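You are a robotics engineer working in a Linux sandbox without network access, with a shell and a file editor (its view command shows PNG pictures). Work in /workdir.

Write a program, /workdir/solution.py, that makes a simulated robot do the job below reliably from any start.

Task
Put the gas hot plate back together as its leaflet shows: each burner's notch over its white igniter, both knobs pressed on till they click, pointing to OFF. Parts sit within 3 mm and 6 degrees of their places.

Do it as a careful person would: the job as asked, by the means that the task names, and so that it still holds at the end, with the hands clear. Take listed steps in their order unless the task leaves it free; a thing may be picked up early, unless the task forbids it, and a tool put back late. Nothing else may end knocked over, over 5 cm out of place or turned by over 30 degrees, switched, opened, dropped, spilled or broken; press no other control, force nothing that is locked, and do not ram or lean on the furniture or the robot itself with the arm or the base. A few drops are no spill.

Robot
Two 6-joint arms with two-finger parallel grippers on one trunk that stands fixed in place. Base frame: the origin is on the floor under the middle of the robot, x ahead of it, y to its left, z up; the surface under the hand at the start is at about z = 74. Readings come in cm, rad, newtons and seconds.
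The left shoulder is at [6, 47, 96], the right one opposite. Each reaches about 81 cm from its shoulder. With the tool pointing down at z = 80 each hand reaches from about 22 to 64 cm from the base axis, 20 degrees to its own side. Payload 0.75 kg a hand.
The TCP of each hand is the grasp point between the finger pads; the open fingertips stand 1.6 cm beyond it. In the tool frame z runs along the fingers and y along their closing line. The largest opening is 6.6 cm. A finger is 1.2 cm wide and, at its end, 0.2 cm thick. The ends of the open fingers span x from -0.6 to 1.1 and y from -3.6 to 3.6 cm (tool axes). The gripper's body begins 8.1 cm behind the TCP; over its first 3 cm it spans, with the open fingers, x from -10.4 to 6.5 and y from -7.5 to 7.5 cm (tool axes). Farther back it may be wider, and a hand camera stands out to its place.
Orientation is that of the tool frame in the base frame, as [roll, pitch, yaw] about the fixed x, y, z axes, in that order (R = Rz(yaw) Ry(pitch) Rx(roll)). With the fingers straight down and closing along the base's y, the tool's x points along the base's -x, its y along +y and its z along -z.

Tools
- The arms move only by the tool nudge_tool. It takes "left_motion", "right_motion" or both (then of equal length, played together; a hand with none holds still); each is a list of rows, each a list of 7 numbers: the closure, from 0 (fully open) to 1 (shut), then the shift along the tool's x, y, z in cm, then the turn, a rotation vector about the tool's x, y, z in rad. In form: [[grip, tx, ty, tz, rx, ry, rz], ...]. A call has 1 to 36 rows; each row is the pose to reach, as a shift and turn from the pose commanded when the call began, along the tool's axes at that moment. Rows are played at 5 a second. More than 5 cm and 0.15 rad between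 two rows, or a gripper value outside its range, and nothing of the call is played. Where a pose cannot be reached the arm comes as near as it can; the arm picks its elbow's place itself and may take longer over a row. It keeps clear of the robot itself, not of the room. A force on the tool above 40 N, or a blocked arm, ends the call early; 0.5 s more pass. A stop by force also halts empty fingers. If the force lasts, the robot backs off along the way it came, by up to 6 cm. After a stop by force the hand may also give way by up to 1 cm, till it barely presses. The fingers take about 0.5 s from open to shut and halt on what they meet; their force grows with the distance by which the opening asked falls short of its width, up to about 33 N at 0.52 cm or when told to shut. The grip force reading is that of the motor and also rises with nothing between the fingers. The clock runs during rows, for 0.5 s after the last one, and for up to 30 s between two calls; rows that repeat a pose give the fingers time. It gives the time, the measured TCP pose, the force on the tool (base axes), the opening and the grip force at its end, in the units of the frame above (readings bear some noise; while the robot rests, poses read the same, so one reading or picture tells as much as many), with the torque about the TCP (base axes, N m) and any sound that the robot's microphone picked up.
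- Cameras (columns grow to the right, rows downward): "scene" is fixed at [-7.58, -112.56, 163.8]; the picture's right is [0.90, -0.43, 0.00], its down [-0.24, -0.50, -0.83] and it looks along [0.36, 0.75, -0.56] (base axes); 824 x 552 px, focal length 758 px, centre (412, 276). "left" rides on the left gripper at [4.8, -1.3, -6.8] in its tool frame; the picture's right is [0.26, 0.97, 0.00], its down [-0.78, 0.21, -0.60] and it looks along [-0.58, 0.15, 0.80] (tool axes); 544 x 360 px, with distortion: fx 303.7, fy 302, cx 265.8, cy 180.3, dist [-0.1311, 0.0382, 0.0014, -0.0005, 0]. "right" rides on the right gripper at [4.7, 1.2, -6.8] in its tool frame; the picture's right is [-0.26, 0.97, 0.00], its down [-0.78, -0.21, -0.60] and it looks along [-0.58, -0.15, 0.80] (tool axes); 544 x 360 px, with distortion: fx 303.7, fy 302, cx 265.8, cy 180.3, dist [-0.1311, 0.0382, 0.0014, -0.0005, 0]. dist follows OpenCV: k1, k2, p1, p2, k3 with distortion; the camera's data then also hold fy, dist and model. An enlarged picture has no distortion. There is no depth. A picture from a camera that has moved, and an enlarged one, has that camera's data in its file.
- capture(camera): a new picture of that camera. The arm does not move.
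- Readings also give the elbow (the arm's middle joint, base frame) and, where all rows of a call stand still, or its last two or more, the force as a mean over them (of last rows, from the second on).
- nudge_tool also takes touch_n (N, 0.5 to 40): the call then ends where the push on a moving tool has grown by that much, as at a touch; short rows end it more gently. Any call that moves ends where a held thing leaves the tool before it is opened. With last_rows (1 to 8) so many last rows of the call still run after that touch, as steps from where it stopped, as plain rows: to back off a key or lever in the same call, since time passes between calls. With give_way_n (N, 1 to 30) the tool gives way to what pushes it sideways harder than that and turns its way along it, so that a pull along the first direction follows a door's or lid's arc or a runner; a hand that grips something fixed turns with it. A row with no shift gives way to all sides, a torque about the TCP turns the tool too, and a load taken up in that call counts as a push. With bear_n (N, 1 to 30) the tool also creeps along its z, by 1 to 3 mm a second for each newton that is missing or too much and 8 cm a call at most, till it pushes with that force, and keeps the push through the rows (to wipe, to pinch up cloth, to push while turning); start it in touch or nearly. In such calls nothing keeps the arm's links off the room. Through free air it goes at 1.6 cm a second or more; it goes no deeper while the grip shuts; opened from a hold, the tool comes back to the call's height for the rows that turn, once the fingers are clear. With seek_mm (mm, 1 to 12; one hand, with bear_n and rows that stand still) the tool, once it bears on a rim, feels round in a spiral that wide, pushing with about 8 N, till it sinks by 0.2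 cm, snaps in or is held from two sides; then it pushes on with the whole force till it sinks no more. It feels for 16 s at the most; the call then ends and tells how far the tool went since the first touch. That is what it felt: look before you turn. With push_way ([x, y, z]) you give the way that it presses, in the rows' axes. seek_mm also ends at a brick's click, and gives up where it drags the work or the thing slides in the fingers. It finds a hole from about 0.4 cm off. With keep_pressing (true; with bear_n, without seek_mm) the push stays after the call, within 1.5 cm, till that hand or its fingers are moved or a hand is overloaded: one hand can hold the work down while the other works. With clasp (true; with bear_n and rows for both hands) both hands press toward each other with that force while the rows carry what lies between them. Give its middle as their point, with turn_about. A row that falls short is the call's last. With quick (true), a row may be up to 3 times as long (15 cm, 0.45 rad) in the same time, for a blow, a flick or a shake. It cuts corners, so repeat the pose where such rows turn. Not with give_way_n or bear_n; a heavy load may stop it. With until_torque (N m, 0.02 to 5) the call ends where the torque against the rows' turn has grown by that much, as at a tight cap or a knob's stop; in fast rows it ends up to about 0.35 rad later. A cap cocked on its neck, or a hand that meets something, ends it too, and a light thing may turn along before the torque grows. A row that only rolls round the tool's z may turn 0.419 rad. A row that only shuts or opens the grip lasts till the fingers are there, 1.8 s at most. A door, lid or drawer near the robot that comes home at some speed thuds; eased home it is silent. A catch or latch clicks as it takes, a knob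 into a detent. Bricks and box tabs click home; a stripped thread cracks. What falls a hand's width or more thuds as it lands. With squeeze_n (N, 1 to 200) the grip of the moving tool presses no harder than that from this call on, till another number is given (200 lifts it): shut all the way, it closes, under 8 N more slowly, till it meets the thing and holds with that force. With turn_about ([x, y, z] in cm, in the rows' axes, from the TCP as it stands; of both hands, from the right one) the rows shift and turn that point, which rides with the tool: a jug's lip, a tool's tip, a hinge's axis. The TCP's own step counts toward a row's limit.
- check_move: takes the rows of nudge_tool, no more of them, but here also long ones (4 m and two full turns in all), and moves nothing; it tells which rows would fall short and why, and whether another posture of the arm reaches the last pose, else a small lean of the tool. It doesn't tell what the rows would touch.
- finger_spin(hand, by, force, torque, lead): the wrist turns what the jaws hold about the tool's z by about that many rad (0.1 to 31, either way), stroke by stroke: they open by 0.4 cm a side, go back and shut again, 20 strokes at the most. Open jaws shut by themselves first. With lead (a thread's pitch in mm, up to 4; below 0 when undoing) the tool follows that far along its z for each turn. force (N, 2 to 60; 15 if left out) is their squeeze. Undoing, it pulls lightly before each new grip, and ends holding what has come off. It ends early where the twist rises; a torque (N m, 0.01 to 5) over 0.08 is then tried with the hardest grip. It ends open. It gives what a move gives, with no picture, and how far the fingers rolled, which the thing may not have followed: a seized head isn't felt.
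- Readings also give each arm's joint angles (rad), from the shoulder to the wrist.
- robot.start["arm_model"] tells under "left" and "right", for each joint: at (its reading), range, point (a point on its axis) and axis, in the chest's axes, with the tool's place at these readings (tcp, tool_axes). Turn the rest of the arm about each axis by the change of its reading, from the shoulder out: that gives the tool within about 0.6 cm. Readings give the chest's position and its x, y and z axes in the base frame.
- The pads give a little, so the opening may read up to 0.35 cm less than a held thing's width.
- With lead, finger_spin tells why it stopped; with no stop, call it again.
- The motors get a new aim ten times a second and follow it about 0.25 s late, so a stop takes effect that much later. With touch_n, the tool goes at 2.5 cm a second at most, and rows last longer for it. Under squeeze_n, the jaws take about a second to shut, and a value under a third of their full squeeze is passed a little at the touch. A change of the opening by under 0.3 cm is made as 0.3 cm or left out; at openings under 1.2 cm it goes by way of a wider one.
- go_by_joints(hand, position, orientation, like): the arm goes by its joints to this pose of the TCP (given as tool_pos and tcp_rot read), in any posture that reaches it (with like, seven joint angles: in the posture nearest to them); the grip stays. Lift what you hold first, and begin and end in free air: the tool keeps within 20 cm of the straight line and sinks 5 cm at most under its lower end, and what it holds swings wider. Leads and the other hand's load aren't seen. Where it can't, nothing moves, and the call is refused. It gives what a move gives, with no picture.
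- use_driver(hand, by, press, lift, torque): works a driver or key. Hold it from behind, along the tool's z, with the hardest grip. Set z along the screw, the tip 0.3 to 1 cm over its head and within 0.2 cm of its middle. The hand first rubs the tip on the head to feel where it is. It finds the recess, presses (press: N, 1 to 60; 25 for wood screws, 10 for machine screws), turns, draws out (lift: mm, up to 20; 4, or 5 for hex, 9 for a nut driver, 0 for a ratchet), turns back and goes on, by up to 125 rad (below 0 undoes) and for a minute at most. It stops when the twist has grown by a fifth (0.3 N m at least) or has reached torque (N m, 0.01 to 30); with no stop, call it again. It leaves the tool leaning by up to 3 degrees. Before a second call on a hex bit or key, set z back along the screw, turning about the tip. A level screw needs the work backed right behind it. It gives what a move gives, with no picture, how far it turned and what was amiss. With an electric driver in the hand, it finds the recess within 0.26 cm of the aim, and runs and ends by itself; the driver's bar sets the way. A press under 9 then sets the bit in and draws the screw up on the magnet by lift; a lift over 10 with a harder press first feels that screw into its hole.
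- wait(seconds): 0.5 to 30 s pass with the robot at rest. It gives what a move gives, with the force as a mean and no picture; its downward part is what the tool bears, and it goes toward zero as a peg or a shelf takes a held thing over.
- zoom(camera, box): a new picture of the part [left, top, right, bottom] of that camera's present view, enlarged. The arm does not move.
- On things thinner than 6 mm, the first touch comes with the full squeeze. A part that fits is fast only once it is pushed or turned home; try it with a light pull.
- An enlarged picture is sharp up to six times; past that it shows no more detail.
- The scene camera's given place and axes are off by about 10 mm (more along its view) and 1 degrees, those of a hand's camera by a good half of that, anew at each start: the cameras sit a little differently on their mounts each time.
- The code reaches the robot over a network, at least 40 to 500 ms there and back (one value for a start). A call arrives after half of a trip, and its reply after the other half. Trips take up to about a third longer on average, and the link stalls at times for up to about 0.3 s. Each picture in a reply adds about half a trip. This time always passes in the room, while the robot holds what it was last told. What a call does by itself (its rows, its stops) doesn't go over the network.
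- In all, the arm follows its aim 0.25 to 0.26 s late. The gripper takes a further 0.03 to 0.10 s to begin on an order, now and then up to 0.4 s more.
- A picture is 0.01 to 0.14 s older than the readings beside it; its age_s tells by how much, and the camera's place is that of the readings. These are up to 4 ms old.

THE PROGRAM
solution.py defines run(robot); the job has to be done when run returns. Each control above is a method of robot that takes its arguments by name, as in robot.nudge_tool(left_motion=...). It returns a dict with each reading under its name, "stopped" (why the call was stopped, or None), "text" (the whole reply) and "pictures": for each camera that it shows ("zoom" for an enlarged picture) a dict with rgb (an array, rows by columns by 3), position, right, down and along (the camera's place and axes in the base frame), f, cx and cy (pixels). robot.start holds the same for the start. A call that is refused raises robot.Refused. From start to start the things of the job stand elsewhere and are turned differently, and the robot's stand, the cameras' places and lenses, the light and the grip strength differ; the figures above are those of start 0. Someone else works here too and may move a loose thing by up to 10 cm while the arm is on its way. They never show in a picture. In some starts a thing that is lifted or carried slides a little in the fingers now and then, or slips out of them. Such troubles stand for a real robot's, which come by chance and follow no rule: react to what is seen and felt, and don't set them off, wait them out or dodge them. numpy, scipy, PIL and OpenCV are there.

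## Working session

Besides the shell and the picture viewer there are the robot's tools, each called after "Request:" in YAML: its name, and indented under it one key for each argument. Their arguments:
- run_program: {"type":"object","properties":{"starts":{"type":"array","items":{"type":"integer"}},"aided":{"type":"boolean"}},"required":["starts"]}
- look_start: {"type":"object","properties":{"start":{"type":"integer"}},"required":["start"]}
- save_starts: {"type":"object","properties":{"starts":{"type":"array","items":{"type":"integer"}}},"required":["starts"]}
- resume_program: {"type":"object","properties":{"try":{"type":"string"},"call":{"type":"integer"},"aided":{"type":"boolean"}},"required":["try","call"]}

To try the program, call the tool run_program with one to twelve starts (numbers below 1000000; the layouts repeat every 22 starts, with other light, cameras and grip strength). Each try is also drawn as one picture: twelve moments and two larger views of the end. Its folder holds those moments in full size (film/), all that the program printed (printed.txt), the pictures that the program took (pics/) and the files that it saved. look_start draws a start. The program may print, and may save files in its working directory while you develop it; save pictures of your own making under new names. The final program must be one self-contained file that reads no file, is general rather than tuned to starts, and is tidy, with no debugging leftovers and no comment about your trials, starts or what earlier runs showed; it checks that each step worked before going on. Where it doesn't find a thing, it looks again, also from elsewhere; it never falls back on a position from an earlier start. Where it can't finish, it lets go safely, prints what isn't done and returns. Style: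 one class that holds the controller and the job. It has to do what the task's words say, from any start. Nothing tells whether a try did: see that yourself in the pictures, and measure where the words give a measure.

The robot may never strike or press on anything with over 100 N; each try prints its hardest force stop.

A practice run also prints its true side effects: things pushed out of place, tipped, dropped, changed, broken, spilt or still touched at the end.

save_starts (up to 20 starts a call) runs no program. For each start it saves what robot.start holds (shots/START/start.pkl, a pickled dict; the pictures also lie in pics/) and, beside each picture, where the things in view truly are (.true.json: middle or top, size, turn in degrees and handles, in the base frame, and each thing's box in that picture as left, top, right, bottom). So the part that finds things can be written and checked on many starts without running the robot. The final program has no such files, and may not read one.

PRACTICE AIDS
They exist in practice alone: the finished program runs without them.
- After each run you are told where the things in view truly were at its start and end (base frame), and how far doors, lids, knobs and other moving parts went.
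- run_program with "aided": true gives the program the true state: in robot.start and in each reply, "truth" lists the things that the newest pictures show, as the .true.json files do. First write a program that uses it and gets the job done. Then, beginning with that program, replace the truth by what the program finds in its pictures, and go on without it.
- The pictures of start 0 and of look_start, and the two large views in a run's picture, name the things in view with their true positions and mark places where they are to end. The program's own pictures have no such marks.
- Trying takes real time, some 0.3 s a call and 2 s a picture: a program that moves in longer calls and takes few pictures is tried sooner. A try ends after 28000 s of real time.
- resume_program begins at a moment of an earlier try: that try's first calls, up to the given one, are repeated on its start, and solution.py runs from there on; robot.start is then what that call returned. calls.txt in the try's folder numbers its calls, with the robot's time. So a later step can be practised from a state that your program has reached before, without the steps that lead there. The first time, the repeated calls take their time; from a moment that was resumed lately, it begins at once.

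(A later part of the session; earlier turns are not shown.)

```bash
cd /workdir && sed -n 1,520p src/e_job.py
```

```text
# ---------------------------------------------------------------- the job

PAD = shift(PAD_X, 0, 1.0)  # where the finger pads bear, in the tool's frame
RUN_UP = DEG * np.array([0.7, 1.6, 1.5, 1.2, 1.6, 1.2])  # enough to set each joint sliding
BAND = FRICTION * [0, 1, 1, 0, 0, 0]  # the friction of shoulder and elbow alone
SEEN, CLEAR = 0.55, 0.78  # scores of a fit that counts, and of one that leaves no doubt
LOOKOUTS = (34, 14, 165), (38, 30, 180), (30, 4, 200), (40, 18, 130), (26, 20, 180)  # x, y, heading of the left hand
SET_ASIDE = -1000  # a cost of regrasping that always sends a part to the board


def log(*a): #DBG
    with open("log.txt", "a") as f: print(*a, file=f) #DBG
class Trouble(Exception):
    """A step did not go as planned."""


class Stopped(Trouble):
    """The robot ended a motion on its force reading, which the joints' friction alone can bring about."""


class Moved(Trouble):
    """A thing does not show where it was."""


def middle_of(part):
    return (part.pose @ shift(0, 0, part.kind.height / 2))[:3, 3]


def failure_costs(seat, arm, tools):
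    """Cost of tool poses for being like those that the arm has tried in vain for this seat."""
    return sum(weight * np.exp(-norm((tools - tool) * [1.4, 1.4, 1.4, 0.2], axis=(-2, -1)) ** 2)
               for failed_arm, tool, weight in seat.failures if failed_arm is arm)


def approach(part, grip):
    """The direction from which the hand comes down on a part, and how far off it lines up."""
    aslant = 10 * DEG < tilt_of(part.pose) < FALLEN
    return part.pose[:3, Z] if aslant else UP, part.kind.height + 1 - min(grip.low, 1)


class HotPlateJob:
    """Drives both arms through the steps of the leaflet."""

    def __init__(self, robot):
        self.robot, self.state = robot, robot.start
        # A picture that shows too little can also make a fit break down numerically.
        self.mishaps = (Trouble, robot.Refused, ValueError, IndexError, cv2.error)
        self.plate, self.board, self.parts, self.lookouts = None, None, [], cycle(LOOKOUTS)
        self.seats = [Record(kind=kind, pose=shift(0, y, 0) @ kind.seat, part=None, done=False, failures=[])
                      for kind, y in STEPS]
        for seat, next_on_top in zip(self.seats, [None, None, *self.seats[4:], None, None]):
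            seat.cover = next_on_top
        self.arms = []
        for name, side in (("left", LEFT), ("right", RIGHT)):
            arm = Record(name=name, side=side, offsets=np.zeros(6), base=np.zeros(3), mount=MOUNT[side],
                         opening=FULL_OPENING, part=None, lag=np.zeros(6), sense=np.ones(6), up=UP,
                         tint=np.zeros(3), in_step=False, parked=False)
            self.read(arm)
            arm.aim = arm.joints
            self.arms.append(arm)

    # ------------------------------------------------------------ readings

    def read(self, arm):
        pose = shift(*self.state[f"{arm.name}_tool_pos"])
        pose[:3, :3] = Rotation.from_euler("xyz", self.state[f"{arm.name}_tcp_rot"]).as_matrix()
        arm.joints, arm.width = inverse(arm.side, pose), self.state[f"{arm.name}_grip_width"]
        arm.force = np.array(self.state[f"{arm.name}_ft_force"])

    @staticmethod
    def tool_at(arm, joints):
        return shift(*arm.base) @ forward(arm.side, joints + arm.offsets)

    def tool(self, arm):
        """Where the tool truly is."""
        return self.tool_at(arm, arm.joints)

    @staticmethod
    def solve(arm, tool):
        """The joint readings at which the tool is truly at this pose."""
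        return inverse(arm.side, shift(*-arm.base) @ tool) - arm.offsets

    def look(self, arm, around=None, radius=0.0):
        """A picture from the hand camera, enlarged around a point if one is given."""
        if around is None:
            picture = self.robot.capture(camera=arm.name)["pictures"][arm.name]
        else:
            local = apply(inv(self.tool(arm) @ arm.mount), around[None])[0]
            size = np.array(arm.size[::-1])
            half = size / 2 * np.clip(2 * radius * arm.lens.focal[1] / max(local[Z], 1) / size[1], 0.36, 0.98)
            middle = np.clip(project(arm.lens, local), half, size - half)
            box = np.r_[middle - half, middle + half]
            picture = self.robot.zoom(camera=arm.name, box=box.round().astype(int).tolist())["pictures"]["zoom"]
        lens = Record(focal=np.array([picture["f"], picture.get("fy", picture["f"])]),
                      centre=np.array([picture["cx"], picture["cy"]]) - 0.5,
                      distortion=np.array(picture.get("dist", np.zeros(5)), float))
        image = np.float32(picture["rgb"])
        if around is None:
            arm.lens, arm.size = lens, image.shape[:2]
        return Record(image=image, lens=lens, pose=self.tool(arm) @ arm.mount, arm=arm, joints=arm.joints,
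                      tint=arm.tint, free=free_of_fingers(image.shape, lens, arm.mount, arm.width))

    # ------------------------------------------------------------ motion

    def play(self, arm, waypoints):
        """Runs the arm through these joint angles, in rows short enough for the robot."""
        path = [arm.aim]
        for joints in waypoints:
            poses = forward(arm.side, np.linspace(path[-1], joints, 9))
            moves = 8 * to_vector(inv(poses[:-1]) @ poses[1:])
            rows = 1 + int(max(norm(moves[:, :3], axis=1).max() / 3.5, norm(moves[:, 3:], axis=1).max() / 0.12))
            path += list(np.linspace(path[-1], joints, rows + 1)[1:])
        closure = 1 - arm.opening / FULL_OPENING
        arm.parked = False
        for first in range(0, len(path) - 1, 30):
            stretch = np.array(path[first:first + 31])
            poses = forward(arm.side, stretch)
            rows = [[closure, *row] for row in to_vector(inv(poses[0]) @ poses[1:]).tolist()]
            self.state = self.robot.nudge_tool(**{f"{arm.name}_motion": rows})
            self.read(arm)
            if arm.part and arm.part.kind is KNOB and re.search("heard.*(snap|click)", self.state["text"]):
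                arm.part.clicked = True
            if "heard" in self.state["text"]: log("      " + re.search("heard.*", self.state["text"])[0]) #DBG
            miss, stopped = to_vector(inv(poses[-1]) @ forward(arm.side, arm.joints)), self.state["stopped"]
            if stopped or norm(miss[:3]) > 8 or norm(miss[3:]) > 0.2:
                log("      STOP", stopped, arm.joints.round(2), self.state[arm.name + "_ft_force"], sys._getframe(1).f_code.co_name, sys._getframe(2).f_code.co_name) #DBG
                arm.aim, arm.in_step = arm.joints, False
                if arm.part and stopped and "left the tool" in stopped:
                    self.note_release(arm)
                if stopped and "force" in stopped:
                    raise Stopped(f"the {arm.name} arm was stopped by force")
                raise Trouble(f"the {arm.name} arm stopped: {stopped or 'it fell short'}")
            arm.aim = stretch[-1]

    def get_in_step(self, arm):
        """Rows count from the robot's commanded pose; one absolute move makes that known again."""
        if not arm.in_step:
            pose = forward(arm.side, arm.aim)
            self.state = self.robot.go_by_joints(
                hand=arm.name, position=pose[:3, 3].tolist(), like=np.insert(arm.aim, 2, 0).tolist(),
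                orientation=Rotation.from_matrix(pose[:3, :3]).as_euler("xyz").tolist())
            self.read(arm)
            arm.in_step = not self.state["stopped"]

    def set_opening(self, arm, opening):
        arm.opening = min(opening, FULL_OPENING)
        self.play(arm, [arm.aim] * 3)

    def travel(self, arm, tool):
        """Brings the tool to a pose through free air, with the other arm out of the way."""
        for other in self.arms:
            if other is not arm and not other.parked:
                self.park(other)
        self.fly(arm, self.solve(arm, tool))

    def park(self, arm):
        self.fly(arm, inverse(arm.side, shift(27, -55 * arm.side, 104) @ hand_pose(np.pi, 0)))
        arm.parked = True

    def fly(self, arm, joints):
        """Goes to a posture through free air; after a stop it tries a little higher."""
        for attempt in range(12):
            path = self.flight_path(arm, joints, min(attempt, 4))
            with suppress(Stopped):
                if self.laden(arm):
                    self.carry(arm, path)
                else:
                    self.play(arm, [path[0], path[0], *path, path[-1]] - BAND - self.sag(arm))
                self.play(arm, [joints + BAND - self.sag(arm)] * 3)
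                return self.get_in_step(arm)
        raise Trouble(f"the {arm.name} arm is blocked")

    def flight_path(self, arm, joints, allowance):
        """Joint angles on the way to a posture, with the shoulder lifted wherever things are near."""
        hull, heights = hand_hull(arm.side, arm.width)[0], self.flying_heights() + allowance
        path = np.linspace(arm.joints, joints, 3 + int(np.abs(joints - arm.joints) @ [25, 25, 15, 8, 8, 6]))
        if arm.part:
            hull = np.vstack([hull, apply(inv(arm.grasp), arm.part.kind.shape.edges[::5, :3])])
            path = self.levelled(arm, path)
        for _ in range(3):
            points = apply(self.tool_at(arm, path), hull)
            lever = norm(points[..., :2] - shoulder(arm.side)[:2], axis=-1)
            lacking = (heights[cells_of(points)] - points[..., Z]) / np.maximum(lever, 25)
            path[:, 1] -= maximum_filter1d(np.clip(lacking.max(1), 0, 0.2), 7)
        return path

    def levelled(self, arm, path):
        """The path with as much of the held part's tipping taken out as the joints allow."""
        tools = self.tool_at(arm, path)
        ups = (tools @ inv(arm.grasp))[:, :3, Z]
        tipping = np.cross(ups, unit(np.linspace(ups[0], ups[-1], len(ups))))
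        for share in (1, 0.7, 0.4):
            righted = tools.copy()
            righted[:, :3, :3] = Rotation.from_rotvec(share * tipping).as_matrix() @ tools[:, :3, :3]
            level = self.solve(arm, righted)
            if np.isinf(strain(level)).sum() <= np.isinf(strain(path)).sum() and np.abs(np.diff(level.T)).max() < 0.35:
                return level
        return path

    def carry(self, arm, path):
        """Takes a heavy part along a path; shoulder and elbow move by turns, or their friction reads as a force."""
        far_out = np.where(too_far_to_lift(path), path[:, 1], np.inf)
        lifts = np.minimum(path[:, 1], np.minimum.accumulate(far_out[::-1])[::-1])
        for first in range(0, len(path) - 1, 6):
            leg = path[first:first + 7].copy()
            leg[:, 1] = lifts[first:first + 7].min()
            self.heave(arm, leg[0, 1])
            across = leg + BAND * np.sign(leg[-1, 2] - leg[0, 2])
            self.play(arm, [leg[0] + BAND, leg[0] + BAND, across[0], *across] - self.sag(arm))

    def heave(self, arm, lift):
        """Raises the shoulder to this angle under a heavy part; far out it only creeps, so the aim stays close."""
        aim, lead, creeping = arm.joints - BAND - self.sag(arm), (BAND + self.sag(arm))[1], False
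        for _ in range(150):
            before, creeping = arm.joints[1], creeping or too_far_to_lift(arm.joints)
            if before < lift + 0.3 * DEG:
                return
            aim[1] = before - (lead if creeping else 5 * DEG)
            try:
                self.play(arm, [aim] * (25 if creeping else 2))
            except Stopped:
                lead = max(lead - 0.2 * DEG * creeping, 3.1 * DEG)
            log(f"      heave {creeping} {lead / DEG:.1f} {(before - arm.joints[1]) / DEG:.2f} left {(arm.joints[1] - lift) / DEG:.1f}", arm.joints[1:3].round(2), self.state[arm.name + "_ft_force"]) #DBG
            creeping = not creeping and arm.joints[1] > before - 0.5 * DEG
        raise Trouble(f"the {arm.name} arm cannot lift its load")

    @staticmethod
    def laden(arm):
        return arm.part is not None and arm.part.kind is GRATE

    def overloaded(self, arm):
        return self.laden(arm) and too_far_to_lift(arm.joints)

    def sag(self, arm):
        return SAG + HEAVY_SAG * self.laden(arm)

    def lead(self, arm, direction):
        """How far the aim must lie ahead of the joints: going down (1), at rest (0) or going up (-1)."""
        return direction * arm.sense * FRICTION - self.sag(arm) + arm.lag

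    def line_up(self, arm, goal):
        """Comes down on a tool pose with a run-up, so that each joint's friction always acts the same way."""
        joints = self.solve(arm, goal)
        start = joints - arm.sense * RUN_UP
        aims = np.vstack([[start + self.lead(arm, -1)] * 4, np.linspace(start, joints, 11) + self.lead(arm, 1)])
        if self.overloaded(arm):
            aims[:, 1] = np.maximum(aims[:, 1], arm.joints[1] - 3.2 * DEG)
        self.play(arm, aims)
        return joints - arm.joints

    def settle_over(self, arm, target, probes, tolerance):
        """Lines the tool up until the probes (tool frame) lie over their places.

        target() looks and gives the tool pose that is wanted; the last one is returned.
        """
        goal, arm.lag = target(), np.zeros(6)
        arm.sense = np.where(self.solve(arm, shift(*-arm.up) @ goal) < self.solve(arm, goal), -1, 1)
        arm.sense[[1, 2, 4]] = 1, 1, -1
        for attempt in range(10):
            if self.solve(arm, goal)[2] < JOINT_LOW[2] + 0.3:
                break
            with suppress(Stopped):
                error = self.line_up(arm, goal)
                goal = target()
                miss = norm(np.cross(apply(self.tool(arm), probes) - apply(goal, probes), arm.up), axis=1).max()
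                log(f"      settle {attempt} miss {miss:.2f} h {self.height_over(arm, goal):.2f} err", np.round(error / DEG, 2)) #DBG
                height = self.height_over(arm, goal)
                level = abs(height) < 0.45 or height < 0 and self.overloaded(arm)
                if level and miss < tolerance * (1 + 0.15 * attempt):
                    return goal
                arm.lag = np.clip(arm.lag + error * (0.4 if attempt else 0.7), -2 * DEG, 2 * DEG)
        raise Trouble(f"the {arm.name} hand could not be lined up")

    def glide(self, arm, goal, heights, direction):
        """Moves the tool along its way of approach, to these heights over a pose."""
        self.play(arm, self.solve(arm, shift(*np.outer(arm.up, heights)) @ goal) + self.lead(arm, direction))

    def height_over(self, arm, goal):
        return (self.tool(arm) - goal)[:3, 3] @ arm.up

    def aimed_height(self, arm, goal):
        return (self.tool_at(arm, arm.aim - self.lead(arm, 1)) - goal)[:3, 3] @ arm.up

    def lower(self, arm, goal, beyond=0.5):
        """Lowers the tool onto a pose, aiming at most so far beyond it; gives the height that is left."""
        aim = self.aimed_height(arm, goal)
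        limit = aim - self.height_over(arm, goal) - beyond
        with suppress(Stopped):
            while aim > limit and self.height_over(arm, goal) > 0.07:
                end = max(aim - max(self.height_over(arm, goal) - 0.12, 0.2), limit)
                self.glide(arm, goal, np.linspace(aim, end, 2 + int((aim - end) / 0.25))[1:], 1)
                aim = end
                log("      lower", round(aim, 2), (self.tool(arm) - goal)[:3, 3].round(2), self.state[arm.name + "_ft_force"]) #DBG
        return self.height_over(arm, goal)

    def press(self, arm, goal):
        """Pushes the held knob ever harder until its click is heard, and gives way to a firm push from the side."""
        aim = self.aimed_height(arm, goal)
        with suppress(Stopped):
            while aim > -4 and not arm.part.clicked:
                aim, force, sideways = aim - 0.3, norm(arm.force), arm.force * [1, 1, 0]
                goal = shift(*unit(sideways) * np.clip(0.012 * (norm(sideways) - 10), 0, 0.15)) @ goal
                self.glide(arm, goal, [aim + 0.15, aim], 1)
                log("      press", round(aim, 2), (self.tool(arm) - goal)[:3, 3].round(2), self.state[arm.name + "_ft_force"]) #DBG
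                if force > 30 and norm(arm.force) < force / 2:
                    # Past its force limit after the last row, the robot drops its aim without a word.
                    arm.aim, arm.in_step = arm.joints, False
                    return

    def rise(self, arm, height):
        goal = shift(*height * arm.up) @ self.tool(arm)
        for attempt in range(4):
            with suppress(Stopped):
                if self.overloaded(arm) or attempt and self.laden(arm):
                    return self.heave(arm, self.solve(arm, goal)[1])
                start = min(self.height_over(arm, goal), 0)
                return self.glide(arm, goal, np.linspace(start, 0, 2 + int(-start / 0.5)), -1)
        raise Trouble(f"the {arm.name} hand is stuck")

    # ------------------------------------------------------------ room

    def is_held(self, part):
        return any(arm.part is part for arm in self.arms)

    def terrain(self, without=None):
        """Map of the height of the things on the table, the leaflets behind it and the robot's platform."""
        heights = np.full(MAP_X.shape, self.board[Z, 3])
        if without is not None and abs(without.pose[Z, Z]) > np.cos(FALLEN):
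            up, origin = (without.pose @ shift(0, 0, without.kind.height * (without.pose[Z, Z] < 0)))[:3, 2:].T
            underside = origin[Z] - ((MAP_X - origin[X]) * up[X] + (MAP_Y - origin[Y]) * up[Y]) / up[Z]
            heights = np.where(distance_from(without.pose) < without.kind.radius + 4,
                               np.clip(underside, heights - BOARD_THICKNESS, heights), heights)
        leaflets = np.minimum(TABLE_Z + 2 * (MAP_X - self.board[X, 3] - BOARD_HALF[X] - 7), TABLE_Z + 28)
        heights = np.maximum.reduce([heights, leaflets, heights_of(PLATE, self.plate, 23)])
        heights[MAP_X < PLATFORM_X] = PLATFORM_Z
        for part in self.parts:
            if part is not without and not self.is_held(part):
                heights = np.maximum(heights, heights_of(part.kind.shape, part.pose, part.kind.radius + 2))
        return np.float32(heights)

    def flying_heights(self):
        if self.plate is None:
            return np.full(MAP_X.shape, TABLE_Z + 16)
        return np.maximum(widen(self.terrain(), 2.5) + 1.5, self.plate[Z, 3] + 0.5)

    def room(self, part):
        """The terrain for handling a part, without the seats' own pegs, widened a little and a lot."""
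        heights, top = self.terrain(part), self.plate[Z, 3]
        for seat in self.seats:
            heights[(distance_from(self.plate @ seat.pose) < 3.1) & (heights < top + 2.2)] = top
        return widen(heights, 0.25), widen(heights, 1.25)

    def tool_costs(self, arm, tools, opening, room, overload=0.0):
        """Cost of tool poses by posture and by the room for the hand; infinite where they won't do."""
        joints = self.solve(arm, tools)
        costs = strain(joints) + np.where(too_far_to_lift(joints), overload, 0)
        good = np.isfinite(costs)
        costs[good] += 0.5 * strain(self.solve(arm, shift(0, 0, 3) @ tools[good]))
        hull, margins = hand_hull(arm.side, opening)
        extra = []
        for some in np.array_split(tools[good], good.sum() // 3000 + 1):
            points = apply(some, hull)
            cells, level = cells_of(points), points[..., Z] - margins
            tight, wide = ((level - heights[cells]).min(-1) for heights in room)
            extra.append(np.where(tight < 0, np.inf, np.clip(-2 * wide, 0, 2)))
        costs[good] += np.concatenate(extra)
        return costs

    def viewpoints(self, arm, point, distance):
        """Tool poses that aim the camera at a point from so far, their costs and their directions from it."""
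        tools = hand_pose(*grid(DEG * np.arange(0, 360, 15), DEG * np.arange(-10, 61, 10)))
        sights = apply(tools @ arm.mount, np.array([[0, -0.15 * distance, distance]]))[:, 0]
        tools[:, :3, 3] = point - sights
        heights = self.flying_heights()
        costs = self.tool_costs(arm, tools, FULL_OPENING, (heights, heights))
        return tools, costs, unit((tools @ arm.mount)[:, :3, 3] - point)

    def look_from_above(self, point, distance, count=1, radius=None):
        """Pictures of a point by the empty hand that gets there best: from above, then from the side.

        Near the table's edge the camera keeps to the robot's side, so that the dark floor isn't behind the point.
        """
        choices = [(arm, *self.viewpoints(arm, point, distance)) for arm in self.arms if not arm.part]
        arm, tools, costs, sights = min(choices, key=lambda choice: (
            choice[2] + 8 * (1 - choice[3][:, Z])).min() + 0.3 * choice[0].parked)
        costs = costs + 4 * np.maximum(sights[:, X], 0) * (point[X] < self.board[X, 3] - 0.8 * BOARD_HALF[X])
        first = (costs + 8 * (1 - sights[:, Z])).argmin()
        second = (costs + 6 * np.abs(norm(sights - sights[first], axis=1) - 0.6)).argmin()
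        views = []
        for index in [first, second][:count]:
            if np.isfinite(costs[index]):
                self.travel(arm, tools[index])
                views.append(self.look(arm, point, radius) if radius else self.look(arm))
                if radius and point[Z] > self.plate[Z, 3]:
                    self.anchor(views[-1], self.look(arm))
        return views

    # ------------------------------------------------------------ the hot plate, and calibration on it

    def find_hot_plate(self, riders=()):
        """Looks over the table with either hand, each time from elsewhere, until the plate shows; gives its pose."""
        top = TABLE_Z + BOARD_THICKNESS + PLATE_HEIGHT
        for x, y, heading in islice(self.lookouts, len(LOOKOUTS)):
            for arm in self.arms:
                if not arm.part:
                    self.travel(arm, shift(x, -arm.side * y, 106) @ hand_pose(-arm.side * heading * DEG, 0))
                    found = find_plate(self.look(arm), top, riders)
                    if found.score > 0.65 and found.count > 200:
                        return shift(*found.pose[:3, 3]) @ turn(Z, yaw_of(found.pose))
        raise Trouble("the hot plate was not found")

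    def find_mount(self, arm, images):
        arm.mount, score = fit_mount(arm.side, arm.lens, np.mean(images, 0))
        log("mount", arm.name, to_vector(inv(MOUNT[arm.side]) @ arm.mount).round(3), round(score, 2)) #DBG

    def sight_plate(self, arm):
        """The plate as the camera sees it from many postures of the arm."""
        seats = apply(self.plate, np.array([[x, y, 0] for x in (KNOB_X, BURNER_X) for y in (SEAT_Y, -SEAT_Y)]))
        seats = seats[np.argsort(norm(seats - shoulder(arm.side), axis=1))]
        postures = []
        for point, distance in ((seats[0], 30), (seats[1], 24), (seats[2], 27), (seats[:2].mean(0), 21)):
            tools, costs, _ = self.viewpoints(arm, point, distance)
            postures += list(self.solve(arm, tools[(costs < 4) & (tools[:, Z, 3] > self.plate[Z, 3] + 9)]))
        chosen = [min(postures, key=lambda joints: abs(joints[5]))]
        while len(chosen) < 9:
            spread = norm((np.array(postures)[:, None] - chosen) * [4, 4, 2, 1.5, 1.5, 0.5], axis=2).min(1)
            chosen.append(postures[spread.argmax()])
        views, sightings = [], []
        for joints in sorted(chosen, key=lambda joints: joints[5]):
            self.travel(arm, self.tool_at(arm, joints))
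            views.append(self.look(arm))
        self.find_mount(arm, [view.image for view in views])
        for view in views:
            view.pose = self.tool_at(arm, view.joints) @ arm.mount
            view.free = free_of_fingers(view.image.shape, view.lens, arm.mount, FULL_OPENING)
            found = fit(PLATE, slide_onto_edges(PLATE, self.plate, view, 60), [view],
                        [3, 3, 3, 0.1, 0.1, 0.1], (1.5, 1.2, *WIDE))
            if found.score < 0.6:
                found = find_plate(view, self.plate[Z, 3])
            log("   plate view", round(found.score, 2), found.count, to_vector(inv(self.plate) @ found.pose).round(2)) #DBG
            if found.score > 0.6 and found.count > 120:
                sightings.append((view, inv(view.pose) @ found.pose, found.certainty))
                view.pose = self.plate @ inv(found.pose) @ view.pose
        if sightings:
            arm.tint = tint_of([view for view, _, _ in sightings], self.plate)
            log("tint", arm.name, arm.tint) #DBG
        return sightings

    def calibrate(self):
        """Learns the plate's pose, each arm's joint offsets and each camera's place on its hand."""
        for _ in range(3):
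            self.plate = self.find_hot_plate()
            self.board = self.board_under_plate()
            sightings = [self.sight_plate(arm) for arm in sorted(self.arms, key=lambda arm: arm.parked)]
            if min(map(len, sightings)) >= 5 and self.adjust(sum(sightings, [])) > 0.85:
                return
        raise Trouble("the arms could not be calibrated on the hot plate")

    def board_under_plate(self):
        """Where to look for the board: the plate stands toward its back."""
        return shift(-6.5, 0, -PLATE_HEIGHT) @ shift(*self.plate[:3, 3])

    def adjust(self, sightings):
        """Sets the plate's pose and the arms' errors to explain the sightings; gives the share explained."""
        plate, mounts = self.plate, [arm.mount for arm in self.arms]
        doubt = np.r_[5, 5, 5, 1, np.tile([0.03] * 6 + [0.25] * 3 + [0.03] * 3 + [0.004] * 3, 2)]
        noise = np.diag(np.square([0.04] * 3 + [0.002] * 3))
        weights = [inv(np.linalg.cholesky(inv(certainty + np.eye(6)) + noise)) for _, _, certainty in sightings]

        def misfit(scaled):
            values = scaled * doubt
            self.plate = plate @ shift(*values[:3]) @ turn(Z, values[3])
            for arm, mount, own in zip(self.arms, mounts, values[4:].reshape(2, -1)):
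                arm.offsets, arm.base, arm.mount = own[:6], own[6:9], from_vector(own[9:]) @ mount
            errors = [weight @ to_vector(inv(self.tool_at(view.arm, view.joints) @ view.arm.mount @ seen) @ self.plate)
                      for (view, seen, _), weight in zip(sightings, weights)]
            return np.concatenate([*errors, scaled])

        result = least_squares(misfit, np.zeros(len(doubt)), max_nfev=8)
        result = least_squares(misfit, result.x, loss="cauchy", f_scale=2.5, max_nfev=12)
        errors = misfit(result.x)[:-len(doubt)].reshape(-1, 6)
        log("calibrated", self.plate[:3, 3].round(2), round(yaw_of(self.plate) / DEG, 2), "rms", errors.std(0).round(2), len(errors)) #DBG
        for arm in self.arms: log("  ", (arm.offsets / DEG).round(2), arm.base.round(2)) #DBG
        return np.mean(norm(errors, axis=1) < 8)

    def plate_in(self, view):
        """The plate as the view shows it, which takes out what is left of the arm's errors; None if it has moved."""
        for doubt, reaches in ((0.1, NARROW), (0.4, WIDE)):
            found = fit(PLATE, self.plate, [view], [doubt] * 3 + [doubt / 50] * 3, reaches, self.scenery())
            log(f"      plate {found.score:.2f} {found.count}", to_vector(inv(self.plate) @ found.pose).round(3)) #DBG
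            if found.score > 0.6:
                break
        if found.score < 0.45 and found.total >= 80:
            return None
        return found.pose if found.count > 40 else self.plate

    def anchor(self, view, whole):
        """Corrects a view's pose by the plate, as a whole picture from the same place shows it."""
        plate = self.plate_in(whole)
        if plate is None:
            self.follow_plate()
        else:
            view.pose = self.plate @ inv(plate) @ view.pose

    def follow_plate(self):
        """Finds the plate again; what lies on it has gone along with it."""
        riders = [part for part in self.parts if part.pose[Z, 3] > self.plate[Z, 3] - 1 and not self.is_held(part)]

        def move_to(pose):
            pose = shift(*pose[:2, 3], self.plate[Z, 3]) @ turn(Z, yaw_of(pose))
            for part in riders:
                part.pose = pose @ inv(self.plate) @ part.pose
            self.plate = pose

        move_to(self.find_hot_plate([(part.kind.shape, inv(self.plate) @ part.pose) for part in riders]))
        points = apply(self.plate, np.array([[-3, SEAT_Y, 0], [-3, -SEAT_Y, 0]]))
        views = [view for point in points for view in self.look_from_above(point, 24)]
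        move_to(fit(PLATE, self.plate, views, [1, 1, 0.02, 1e-4, 1e-4, 0.05], WIDE, self.scenery()).pose)
        log("   FOLLOWED plate", self.plate[:3, 3].round(2), yaw_of(self.plate) / DEG) #DBG
```

```bash
cd /workdir && sed -n 520,800p src/e_job.py
```

```text
    # ------------------------------------------------------------ measuring the parts

    def scenery(self, without=None):
        """Shapes that can hide or lie behind another."""
        things = [(part.kind.shape, part.pose) for part in self.parts if part is not without]
        return things if without is None else things + [(PLATE, self.plate)]

    def refit(self, part, views, guesses, doubt, pivot=np.eye(4)):
        """Fits a part from guesses (pose, reaches, bar); tells whether it was seen.

        A guess is only tried while no fit has reached its bar. Seen along its axis a part looks
        much alike at two tilts, so a fit that tips it must be clearly better.
        """
        near = [thing for thing in self.scenery(part) if norm((thing[1] - part.pose)[:3, 3]) < 32]

        def better(best, pose, reaches, margin=0.0):
            found = fit(part.kind.shape, pose, views, doubt, reaches, near, pivot)
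            found.score *= min(found.count / 20, 1)
            change = inv(part.pose) @ found.pose
            found.merit = found.score - 0.9 * min(tilt_of(change), 0.2) - 0.1 * min(norm(change[:3, 3]), 0.6)
            return found if found.merit > best.merit + margin else best

        best = Record(merit=-1)
        tried = 0 #DBG
        for pose, reaches, bar in guesses:
            if best.merit < bar:
                best = better(best, pose, reaches)
                tried += 1 #DBG
        if part.kind.turns == 1 and doubt[5] > 0.02:
            best = better(best, face_mark(part.kind, best.pose, views, 12 * DEG), NARROW, 0.03)
        self.dump(part, views, doubt, pivot, near, best) #DBG
        if best.score > SEEN:
            spin = yaw_of(inv(best.pose) @ part.pose) if part.kind.turns > 4 else 0
            part.pose = best.pose @ turn(Z, spin)
        self.show(views[-1], part, f"{part.kind.name} {best.score:.2f} {best.count} n{tried}") #DBG
        return best.score > SEEN

    def track(self, part, view, doubt):
        slid = slide_onto_edges(part.kind.shape, part.pose, view, 60)
        guesses = [(part.pose, NARROW, CLEAR), (part.pose, WIDE, CLEAR), (slid, WIDE, CLEAR)]
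        return self.refit(part, [view], guesses, doubt)

    def study(self, part):
        """Looks closely at a part from two sides, or from one if the two don't agree; tells whether it is there."""
        kind = part.kind
        both = self.look_from_above(middle_of(part), 17 + kind.radius, 2, kind.radius + 2)
        guesses = [(part.pose, WIDE, 1), *((pose, WIDE, bar - 0.15) for pose, bar in lying_poses(kind, part.pose))]
        for views in (both, both[:1]):
            if views and self.refit(part, views, guesses, [1, 1, 1, 0.3, 0.3, 0.3]):
                if kind.step:
                    part.pose = face_up(kind, part.pose, views)
                if kind.turns == 1:
                    part.pose = face_mark(kind, part.pose, views)
                doubt = np.array([0.3, 0.3, 0.3, 0.1, 0.1, 0.1])
                if abs(part.pose[Z, Z]) > np.cos((2 if kind is GRATE else 8) * DEG):
                    part.pose, doubt[3:5] = laid_level(part.pose), 0.002
                if self.refit(part, views, [(part.pose, NARROW, 1)], doubt):
                    return True
        return False

    def measure_held(self, arm, view):
        """Learns how the part lies in the fingers, where it may have slid or swung."""
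        part, tool, pivot, play = arm.part, self.tool(arm), arm.planned @ PAD, arm.grip.play

        def moved(axis, amount):
            return tool @ PAD @ from_vector(arm.slip + amount * np.eye(6)[axis]) @ inv(pivot)

        kind, before, spin = part.kind, moved(0, 0), 2.5 * play[5]
        part.pose = before
        guesses = [(before, NARROW, 1), (before, WIDE, 0.85), (moved(Z, 0.45), WIDE, 0.85)]
        guesses += [(moved(*move), WIDE, CLEAR) for move in ((Z, -0.45), (5, spin), (5, -spin), (4, 0.2), (4, -0.2))]
        guesses += [(moved(3, way * 10 * play[3]), WIDE, SEEN) for way in (1, -1)]
        shows = len(outline(kind.shape, before, view, self.scenery(part)).points) > 25
        if shows and not any(self.refit(part, [view], guesses, scale * play, pivot) for scale in (1, 3)):
            raise Trouble(f"the {kind.name} has slipped")
        if kind.material == BRASS:
            # The notch lies between the fingers, so they cannot hide it.
            unmasked = Record(**{**vars(view), "free": np.ones_like(view.free)})
            part.pose = face_mark(kind, part.pose @ turn(Z, yaw_of(inv(part.pose) @ before)), [unmasked], 15 * DEG)
        arm.grasp = inv(part.pose) @ tool
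        slip = to_vector(inv(PAD) @ inv(arm.grasp) @ pivot) * [1, 0, 1, 1, 1, 1]
        log(f"      held width {arm.width}", to_vector(inv(PAD) @ inv(arm.grasp) @ pivot).round(3)) #DBG
        if norm((slip - arm.slip) * [1, 1, 1, 4, 4, 4]) > 0.22:
            arm.slip = slip

    def is_seated(self, seat):
        """Whether the part, as last measured, sits in its place; under the next part it is measured less well."""
        kind, part, slack = seat.kind, seat.part, 1.5 if seat.cover and seat.cover.done else 1
        error = inv(self.plate @ seat.pose) @ part.pose
        period = 2 * np.pi / kind.turns
        yaw = 0 if kind.turns > 4 else (yaw_of(error) + period / 2) % period - period / 2
        if norm(error[:3, 3]) < 3: log(f"      seat error", error[:3, 3].round(2), f"tilt {tilt_of(error) / DEG:.1f} yaw {yaw / DEG:.1f}") #DBG
        return (norm(error[:2, 3]) < 0.24 * slack and abs(error[Z, 3]) < 0.22 * slack and tilt_of(error) < 3.5 * DEG
                and abs(yaw) < 4.8 * DEG and (kind is not KNOB or part.clicked))

    # ------------------------------------------------------------ searching

    def ground(self):
        """Map of the height at which a loose part would lie."""
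        return np.maximum(self.board[Z, 3], heights_of(PLATE_BODY, self.plate, 23))

    def around_board(self, margin=4):
        return beyond_board(self.board, MAP_POINTS) < margin

    def survey(self, area, distance=31):
        """Pictures that between them show the area of the map."""
        views, unseen, ground = [], area.astype(np.float32), self.ground()
        for _ in range(12):
            if unseen.sum() < 0.02 * area.sum():
                break
            cell = np.unravel_index((cv2.blur(unseen, (81, 101)) * cv2.blur(unseen, (9, 9))).argmax(), unseen.shape)
            point = np.array([MAP_X[cell], MAP_Y[cell], ground[cell]])
            unseen[distance_from(shift(*point)) < 6] = 0
            for view in self.look_from_above(point, distance):
                views.append(view)
                unseen[from_above(view, ground, self.plate)[1] & (distance_from(view.pose) < 22)] = 0
        self.dump_survey(views) #DBG
        return views

    def take_stock(self):
        """Finds the board and the parts on it."""
        self.board = self.board_under_plate()
        beside_plate = self.ground() < self.plate[Z, 3] - 1
        for distance in (31, 27):
            views = self.survey(self.around_board() & beside_plate, distance)
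            board = find_board(views, self.plate)
            if board is not None:
                self.board = board
                return self.add_missing_parts(views, self.around_board() & beside_plate)
        raise Trouble("the board was not found")

    def search(self, area, distance):
        self.add_missing_parts(self.survey(area & on_table(self.board, MAP_POINTS), distance), area)

    def is_missing(self, kind):
        return sum(part.kind is kind for part in self.parts) < sum(seat.kind is kind for seat in self.seats)

    def may_be(self, kind, pose):
        """Whether a part of this kind is missing, and no known part explains what shows at the pose."""
        def rivals(part):
            small = max(part.kind.radius, kind.radius) < PAN.radius
            alike = part.kind.material == kind.material or part.pose[Z, 3] < self.plate[Z, 3] - 1
            return (part.kind is kind or small and alike) and norm((part.pose - pose)[:2, 3]) < kind.radius

        return self.is_missing(kind) and not any(map(rivals, self.parts))

    def spots_in(self, views, area, kind, count):
        """The likeliest spots in the area, on the board and on the plate, for a missing part of this kind."""
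        area, ground, spots = area & on_table(self.board, MAP_POINTS), self.ground(), []
        for level in (self.board[Z, 3], self.plate[Z, 3]):
            colours = mosaic(views, level + 0.65 * kind.height, self.plate, self.board)
            likely = likely_spots(kind, colours, area & (np.abs(ground - level) < 1))
            spots += [(kind, shift(0, 0, level) @ spot) for spot in likely
                      if self.may_be(kind, shift(0, 0, level) @ spot)][:count]
        return spots

    def add_parts(self, spots, views):
        """Adds the parts whose shapes fit the views at these spots; well off the board, a fit must be better."""
        others, fits = [(PLATE, self.plate), *self.scenery()], []
        for kind, spot in spots:
            found = recognise(kind, spot, self.plate[Z, 3], views, others)
            found.score -= 0.04 * np.clip(beyond_board(self.board, spot[None, :3, 3])[0] - 2, 0, 4)
            fits.append((kind, found))
        for kind, found in sorted(fits, key=lambda pair: -pair[1].score):
            if found.score > 0.62 and self.may_be(kind, found.pose):
                self.parts.append(Record(kind=kind, pose=found.pose, clicked=False))
                log(f"   found {kind.name} {found.score:.2f}", found.pose[:3, 3].round(1), f"tilt {tilt_of(found.pose) / DEG:.0f} yaw {yaw_of(found.pose) / DEG:.0f}") #DBG

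    def add_missing_parts(self, views, area):
        """Adds the parts that the views show; a likely spot that they leave in doubt gets a closer look."""
        spots = [spot for kind in filter(self.is_missing, KINDS) for spot in self.spots_in(views, area, kind, 4)]
        self.add_parts(spots, views)
        for kind, spot in spots:
            if self.may_be(kind, spot):
                log("   closer look", kind.name, spot[:3, 3]) #DBG
                views = self.look_from_above(spot[:3, 3], 20 + kind.radius)
                self.dump_survey(views) #DBG
                self.add_parts([(kind, spot), *self.spots_in(views, distance_from(spot) < 6, kind, 1)], views)

    # ------------------------------------------------------------ planning

    def free_spots(self, part, margin=0.0):
        """Poses on the board where the part can be laid down."""
        kind = part.kind
        yaws = [0] if kind.turns > 4 or margin else np.arange(12) * 30 * DEG / kind.turns
        x, y, yaw = grid(np.arange(-16, 17, 2), np.arange(-42, 43, 2.5), yaws)
        spots = self.board @ shift(x, y, 0) @ turn(Z, yaw)
        points = apply(spots, kind.shape.edges[::len(kind.shape.edges) // 120, :3])
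        clear = widen(self.terrain(part), 1.25 + margin)[cells_of(points)] < self.board[Z, 3] + 0.1
        return spots[(clear & (beyond_board(self.board, points) < -0.4 - 2 * margin)).all(1)]

    def tipping_spots(self, arm):
        """Poses just over the board from which a part held across its waist tips onto its base, and their costs."""
        kind = arm.part.kind
        tools = hand_pose(*grid(AROUND[::4], DEG * np.arange(-90, 46, 6)))
        poses = tools @ inv(arm.grasp)
        hull, margins = hand_hull(arm.side, arm.grip.opening)
        part_low = apply(poses, kind.shape.edges[:, :3])[..., Z].min(1)
        lowest = np.minimum(part_low, (apply(tools, hull)[..., Z] - margins).min(1) - 0.2)
        costs = 12 * np.arccos(np.clip(poses[:, Z, Z], -1, 1)) + (part_low - lowest)
        good = costs < costs.min() + 4
        poses = (shift(0, 0, -lowest) @ poses)[good]
        return (self.free_spots(arm.part, 1)[:, None] @ poses).reshape(-1, 4, 4), costs[good]

    def seat_tools(self, arm, seat, hands):
        """Tool poses that seat a part held by each of the grasps, level or a little tipped, and their extra costs."""
        tips, turns = grid(seat.kind.tips, np.arange(seat.kind.turns) * 2 * np.pi / seat.kind.turns)
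        places = shift(0, 0, seat.kind.radius * tips) @ self.plate @ seat.pose @ turn(Z, turns)
        tools = places[:, None] @ hands @ (PAD @ turn(Y, tips) @ inv(PAD))[:, None]
        return tools, 12 * tips[:, None] + failure_costs(seat, arm, tools)

    def put_costs(self, arm, seat, grip, room):
        """Cost of seating a part with each grasp of a grip."""
        if not grip.seats:
            return np.full(len(grip.hands), np.inf)
        tools, extra = self.seat_tools(arm, seat, grip.hands)
        return (extra + self.tool_costs(arm, tools, grip.opening, room, 2 * (seat.kind is GRATE))).min(0)

    def take_costs(self, arm, seat, grip, room):
        """Cost of each grasp of a grip on the seat's part as it lies."""
        part = seat.part
        tools, (up, hover) = part.pose @ grip.hands, approach(part, grip)
        costs = np.maximum(self.tool_costs(arm, tools, grip.opening, room, 12 * (part.kind is GRATE)),
                           self.tool_costs(arm, shift(*hover * up) @ tools, FULL_OPENING, room))
        return grip.costs + costs + failure_costs(seat, arm, tools)

    def plan(self, seat, regrasp_cost):
        """How to take a seat's part: the arm, the grip and the grasp, and the spot to set it down at first, if any."""
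        part = seat.part
        room = self.room(part)
        ways = [Record(arm=arm, grip=grip, take=self.take_costs(arm, seat, grip, room),
                       put=self.put_costs(arm, seat, grip, room))
                for arm in self.arms for grip in part.kind.grips]
        options = [((way.take + way.put).min(), way, (way.take + way.put).argmin(), None) for way in ways]

        def by_way_of(spots, way, end):
            """Each of some good grasps for one end of the way, with its cost for each spot."""
            for index in np.argsort(end)[:150:len(end) // 400 + 1]:
                if np.isfinite(end[index]):
                    tools = shift(0, 0, -0.1) @ spots @ way.grip.hands[index]
                    yield index, end[index] + self.tool_costs(
                        way.arm, tools, way.grip.opening, room, 30 * (part.kind is GRATE))

        if min(option[0] for option in options) > regrasp_cost + 2 and len(spots := self.free_spots(part)):
            onward = np.full(len(spots), np.inf)
            for way in ways:
                for _, costs in by_way_of(spots, way, way.put + way.grip.costs):
                    onward = np.minimum(onward, costs)
            onward += regrasp_cost + 0.01 * norm((spots - part.pose)[:, :2, 3], axis=1)
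            options += [((costs + onward).min(), way, index, spots[(costs + onward).argmin()])
                        for way in ways for index, costs in by_way_of(spots, way, way.take)]
        cost, way, index, spot = min(options, key=lambda option: option[0])
        log(f"   plan cost {cost:.1f} {way.arm.name} w{way.grip.width} lean {np.arcsin(way.grip.hands[index][2, 0]) / DEG:.0f}", None if spot is None else spot[:2, 3], np.round([o[0] for o in options[:len(ways)]], 1)) #DBG
        if not np.isfinite(cost):
            raise Trouble(f"the {part.kind.name} cannot be brought to its place")
        return way.arm, way.grip, way.grip.hands[index], spot

    def plan_righting(self, seat):
        """How to take a part that has fallen over: the arm, the grip and the grasp."""
        grip, room = grip_across(seat.kind, seat.part.pose), self.room(seat.part)
        costs = np.array([self.take_costs(arm, seat, grip, room) for arm in self.arms])
        if not np.isfinite(costs).any():
            raise Trouble(f"the fallen {seat.kind.name} cannot be reached")
        side, index = np.unravel_index(costs.argmin(), costs.shape)
        log(f"   righting cost {costs.min():.1f}", self.arms[side].name, (seat.part.pose @ grip.hands[index])[Z, :3]) #DBG
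        return self.arms[side], grip, grip.hands[index]

    def best_for_held(self, arm, poses, costs, overload):
        """Of these poses for the held part, the one that suits the arm best.

        A part never lies in the fingers quite as planned, so one that suits the planned grasp will do at a pinch.
        """
        room = self.room(arm.part)
        as_held, as_planned = (self.tool_costs(arm, poses @ grasp, arm.grip.opening, room, overload * self.laden(arm))
                               for grasp in (arm.grasp, arm.planned))
        spins = np.abs(self.solve(arm, poses @ arm.grasp)[:, 5] - arm.joints[5])
        costs = costs + np.minimum(as_held, as_planned + 1) + 0.4 * spins
        if not np.isfinite(costs).any():
            raise Trouble(f"the {arm.part.kind.name} cannot be put down as it is held")
        return poses[costs.argmin()]
```

```bash
cd /workdir && sed -n 800,1030p src/e_job.py
```

```text
        return poses[costs.argmin()]

    # ------------------------------------------------------------ handling

    def pick(self, arm, part, grip, grasp):
        """Takes a part with the tool at this pose in its frame, and lifts it."""
        kind = part.kind
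        arm.up, hover = approach(part, grip)

        def target():
            view = self.look(arm, middle_of(part), kind.radius + 1.5)
            if not self.track(part, view, [0.3, 0.3, 0.1, 0.004, 0.004, 0.03]):
                raise Moved(f"the {kind.name} is no longer where it lay")
            return shift(*hover * arm.up) @ part.pose @ grasp

        self.travel(arm, shift(0, 0, 1.5) @ shift(*hover * arm.up) @ part.pose @ grasp)
        goal = shift(*-hover * arm.up) @ self.settle_over(arm, target, PAD[None, :3, 3], 0.14)
        self.set_opening(arm, grip.opening)
        if self.lower(arm, goal) > 0.35:
            raise Trouble(f"the fingers did not get down around the {kind.name}")
        log("   at grasp", to_vector(inv(goal) @ self.tool(arm)).round(3)) #DBG
        slip = to_vector(inv(self.tool(arm) @ PAD) @ goal @ PAD) * [1, 0, 1, 0, 1, 0]
        self.set_opening(arm, 0)
        log("   width", arm.width) #DBG
        if abs(arm.width - grip.width) > 0.45:
            raise Trouble(f"the fingers did not close on the {kind.name}")
        arm.part, arm.grip, arm.planned, arm.grasp, arm.slip, arm.up = part, grip, grasp, grasp, slip, UP
        self.rise(arm, 3)
        self.measure_held(arm, self.look(arm))

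    def hold_over(self, arm, seat):
        """Lines the held part up just over its seat; gives the tool pose that seats it."""
        kind = seat.kind
        hover = kind.entry + 0.8
        tools, extra = self.seat_tools(arm, seat, arm.grasp[None])
        place = inv(self.plate) @ self.best_for_held(arm, tools[:, 0] @ inv(arm.grasp), extra[:, 0], 2)
        seat.failures.append((arm, self.plate @ place @ arm.grasp, 1))
        log(f"   place tip {tilt_of(place) / DEG:.0f}", self.solve(arm, self.plate @ place @ arm.grasp).round(2)) #DBG

        def target():
            view = self.look(arm)
            self.measure_held(arm, view)
            plate = self.plate_in(view)
            if plate is None:
                raise Moved("the hot plate is no longer where it stood")
            return shift(0, 0, hover) @ plate @ place @ arm.grasp

        self.travel(arm, shift(0, 0, hover + 2.5) @ self.plate @ place @ arm.grasp)
        radius = kind.radius if kind.turns <= 4 else 0
        probes = apply(inv(arm.grasp), ring(radius, 0, 4))
        return shift(0, 0, -hover) @ self.settle_over(arm, target, probes, 0.07 + 0.005 * radius)

    def put_on(self, arm, seat):
        """Sets the held part into its seat and lets go."""
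        part = arm.part
        for _ in range(2):
            try:
                goal = self.hold_over(arm, seat)
            except Moved:
                self.follow_plate()
                goal = self.hold_over(arm, seat)
            is_in = self.lower(arm, goal, 0.7) < (0.5 if seat.kind is KNOB else 0.28)
            if is_in and seat.kind is KNOB:
                self.press(arm, goal)
            if part.clicked if seat.kind is KNOB else is_in:
                self.release(arm)
                part.pose = self.plate @ seat.pose @ turn(Z, yaw_of(inv(self.plate @ seat.pose) @ part.pose))
                return
            log("   NOT IN") #DBG
            self.rise(arm, 2.5)
        raise Trouble(f"the {seat.kind.name} does not go into its place")

    def lay_down(self, arm, spot=None):
        """Lays the held part on the board, on the nearest spot that will do if none is given."""
        if spot is None:
            fallen = all(arm.grip is not grip for grip in arm.part.kind.grips)
            spots, costs = self.tipping_spots(arm) if fallen else (self.free_spots(arm.part), 0)
            ways = norm((spots - self.tool(arm))[:, :2, 3], axis=1)
            spot = self.best_for_held(arm, spots, np.resize(costs, len(spots)) + 0.1 * ways, 30)
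            log(f"   lay at", spot[:3, 3], f"tilt {tilt_of(spot) / DEG:.0f}", self.solve(arm, spot @ arm.grasp).round(2)) #DBG
        goal = spot @ arm.grasp
        self.travel(arm, shift(0, 0, 4) @ goal)
        self.settle_over(arm, lambda: shift(0, 0, 1.5) @ goal, PAD[None, :3, 3], 0.4)
        self.lower(arm, shift(0, 0, -0.1) @ goal)
        self.release(arm)

    def set_down_here(self, arm):
        """Lowers the held part onto whatever lies under it."""
        points = apply(self.tool(arm) @ inv(arm.grasp), arm.part.kind.shape.edges[:, :3])
        gap = (points[:, Z] - self.terrain()[cells_of(points)]).min()
        self.lower(arm, shift(0, 0, -max(gap, 0)) @ self.tool(arm))

    def note_release(self, arm):
        arm.part.pose, arm.part = self.tool(arm) @ inv(arm.grasp), None

    def release(self, arm):
        """Takes the push out of the joints, lets go and draws the hand back."""
        opening = arm.grip.opening if arm.part else arm.width + 1
        if arm.part:
            self.note_release(arm)
        with suppress(Stopped):
            self.play(arm, [arm.joints + self.lead(arm, 0)])
        self.set_opening(arm, opening)
        self.rise(arm, 4)
        self.set_opening(arm, FULL_OPENING)
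        arm.up = UP

    def recover(self):
        """Leaves both hands empty, open and in free air."""
        for arm in self.arms:
            arm.in_step = False
            if arm.part and arm.width < arm.grip.width - 0.6:
                self.note_release(arm)
            with suppress(*self.mishaps):
                if arm.part and not arm.part.clicked:
                    self.lay_down(arm)
            with suppress(*self.mishaps):
                if arm.part:
                    self.set_down_here(arm)
            with suppress(*self.mishaps):
                if arm.opening < FULL_OPENING:
                    self.release(arm)

    # ------------------------------------------------------------ the steps

    def find_part(self, seat):
        """Gives the seat the nearest part of its kind, measured afresh; tells whether there is one."""
        kind, last_seen = seat.kind, None
        for attempt, distance in enumerate((31, 27, 33, 24, 29, 35)):
            if last_seen is not None:
                self.search(distance_from(last_seen) < 11 + kind.radius, distance)
            if self.is_missing(kind):
                self.search(self.around_board(8), distance)
            free = [part for part in self.parts if part.kind is kind
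                    and all(other is seat or other.part is not part for other in self.seats)]
            last_seen = None
            if free and (attempt > 2 or not self.is_missing(kind)):
                seat.part = min(free, key=lambda part: norm((part.pose - self.plate @ seat.pose)[:3, 3]))
                if self.study(seat.part):
                    return True
                last_seen, self.parts = seat.part.pose, [part for part in self.parts if part is not seat.part]
        return False

    def move_part(self, seat, regrasp_cost):
        """Takes a seat's part to its place, or to a better spot on the board; tells whether it went to its place."""
        if seat.kind.waist and tilt_of(seat.part.pose) > FALLEN:
            (arm, grip, grasp), spot = self.plan_righting(seat), None
        else:
            arm, grip, grasp, spot = self.plan(seat, regrasp_cost)
        seat.failures.append((arm, seat.part.pose @ grasp, 8))
        self.pick(arm, seat.part, grip, grasp)
        seat.failures.pop()
        if spot is not None or not grip.seats:
            self.lay_down(arm, spot)
            return False
        self.put_on(arm, seat)
        view = self.look(arm)
        self.anchor(view, view)
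        return self.track(seat.part, view, [0.3, 0.3, 0.3, 0.04, 0.04, 0.06]) and self.is_seated(seat)

    def install(self, seat):
        """Carries out one step of the leaflet, trying again after any trouble; tells whether it is done."""
        regrasp_cost = 4
        for _ in range(9):
            try:
                if seat.part and seat.part.clicked:
                    if not (self.study(seat.part) and self.is_seated(seat)):
                        print("A knob has clicked on for good, but could not be seen to point to OFF.")
                    return True
                if not self.find_part(seat):
                    print(f"No {seat.kind.name} was found.")
                    return False
                if self.is_seated(seat):
                    return True
                if seat.cover and seat.cover.done and self.find_part(seat.cover):
                    self.move_part(seat.cover, SET_ASIDE)
                    seat.cover.done = False
                elif self.move_part(seat, regrasp_cost):
                    return True
                else: log("   not seated yet") #DBG
                regrasp_cost += 5
            except self.mishaps as trouble:
                print(f"Trying again: {trouble}.")
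                log(f"   TROUBLE {trouble}") #DBG
                if not isinstance(trouble, Trouble): import traceback; log(traceback.format_exc()) #DBG
                self.recover()
        return False

    def run(self):
        """Goes through the leaflet; pans and burners are checked again before the caps go on, the rest at the end."""
        try:
            for arm in self.arms:
                self.park(arm)
            self.calibrate()
            self.take_stock()
            for seat in self.seats[:6] + self.seats[2:] + self.seats[6:]:
                log("==", seat.kind.name, seat.pose[Y, 3], self.state["time"]) #DBG
                seat.done = self.install(seat)
                if not seat.done:
                    break
        except self.mishaps as trouble:
            print(trouble)
        self.recover()
        for arm in self.arms:
            with suppress(*self.mishaps):
                self.park(arm)
        left = [seat.kind.name for seat in self.seats if not seat.done]
        print("Not done: " + ", ".join(left) if left else "The hot plate is together.")
    def note(self, text): #DBG
        log("   NOTE", text); print(text) #DBG
    def show(self, view, part, text): #DBG
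        self.shown = getattr(self, "shown", 0) + 1 #DBG
        log(f"      [fit{self.shown}] {text}", part.pose[:3, 3].round(2), f"tilt {tilt_of(part.pose) / DEG:.1f} yaw {yaw_of(part.pose) / DEG:.1f}") #DBG
    def pack(self, views): #DBG
        return [dict(png=cv2.imencode(".png", np.uint8(v.image))[1], lens=v.lens, pose=v.pose, free=np.packbits(v.free), mount=v.arm.mount, width=v.arm.width, tint=v.tint) for v in views] #DBG
    def dump(self, part, views, doubt, pivot, near, found): #DBG
        names = lambda shape: next((k.name for k, _ in STEPS if k.shape is shape), "plate") #DBG
        pickle.dump(dict(kind=part.kind.name, guess=part.pose, views=self.pack(views), doubt=doubt, pivot=pivot, near=[(names(a), b) for a, b in near], found=found), open(f"fit{getattr(self, 'shown', 0) + 1:03d}.pkl", "wb")) #DBG
    def dump_survey(self, views): #DBG
        self.surveys = getattr(self, "surveys", 0) + 1 #DBG
        log("   SURVEY", self.surveys, len(views)) #DBG
        pickle.dump(dict(views=self.pack(views), plate=self.plate, parts=[(p.kind.name, p.pose) for p in self.parts], board=self.board), open(f"survey{self.surveys}.pkl", "wb")) #DBG


def run(robot):
    np.set_printoptions(precision=3, suppress=True, linewidth=170) #DBG
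    HotPlateJob(robot).run()
```

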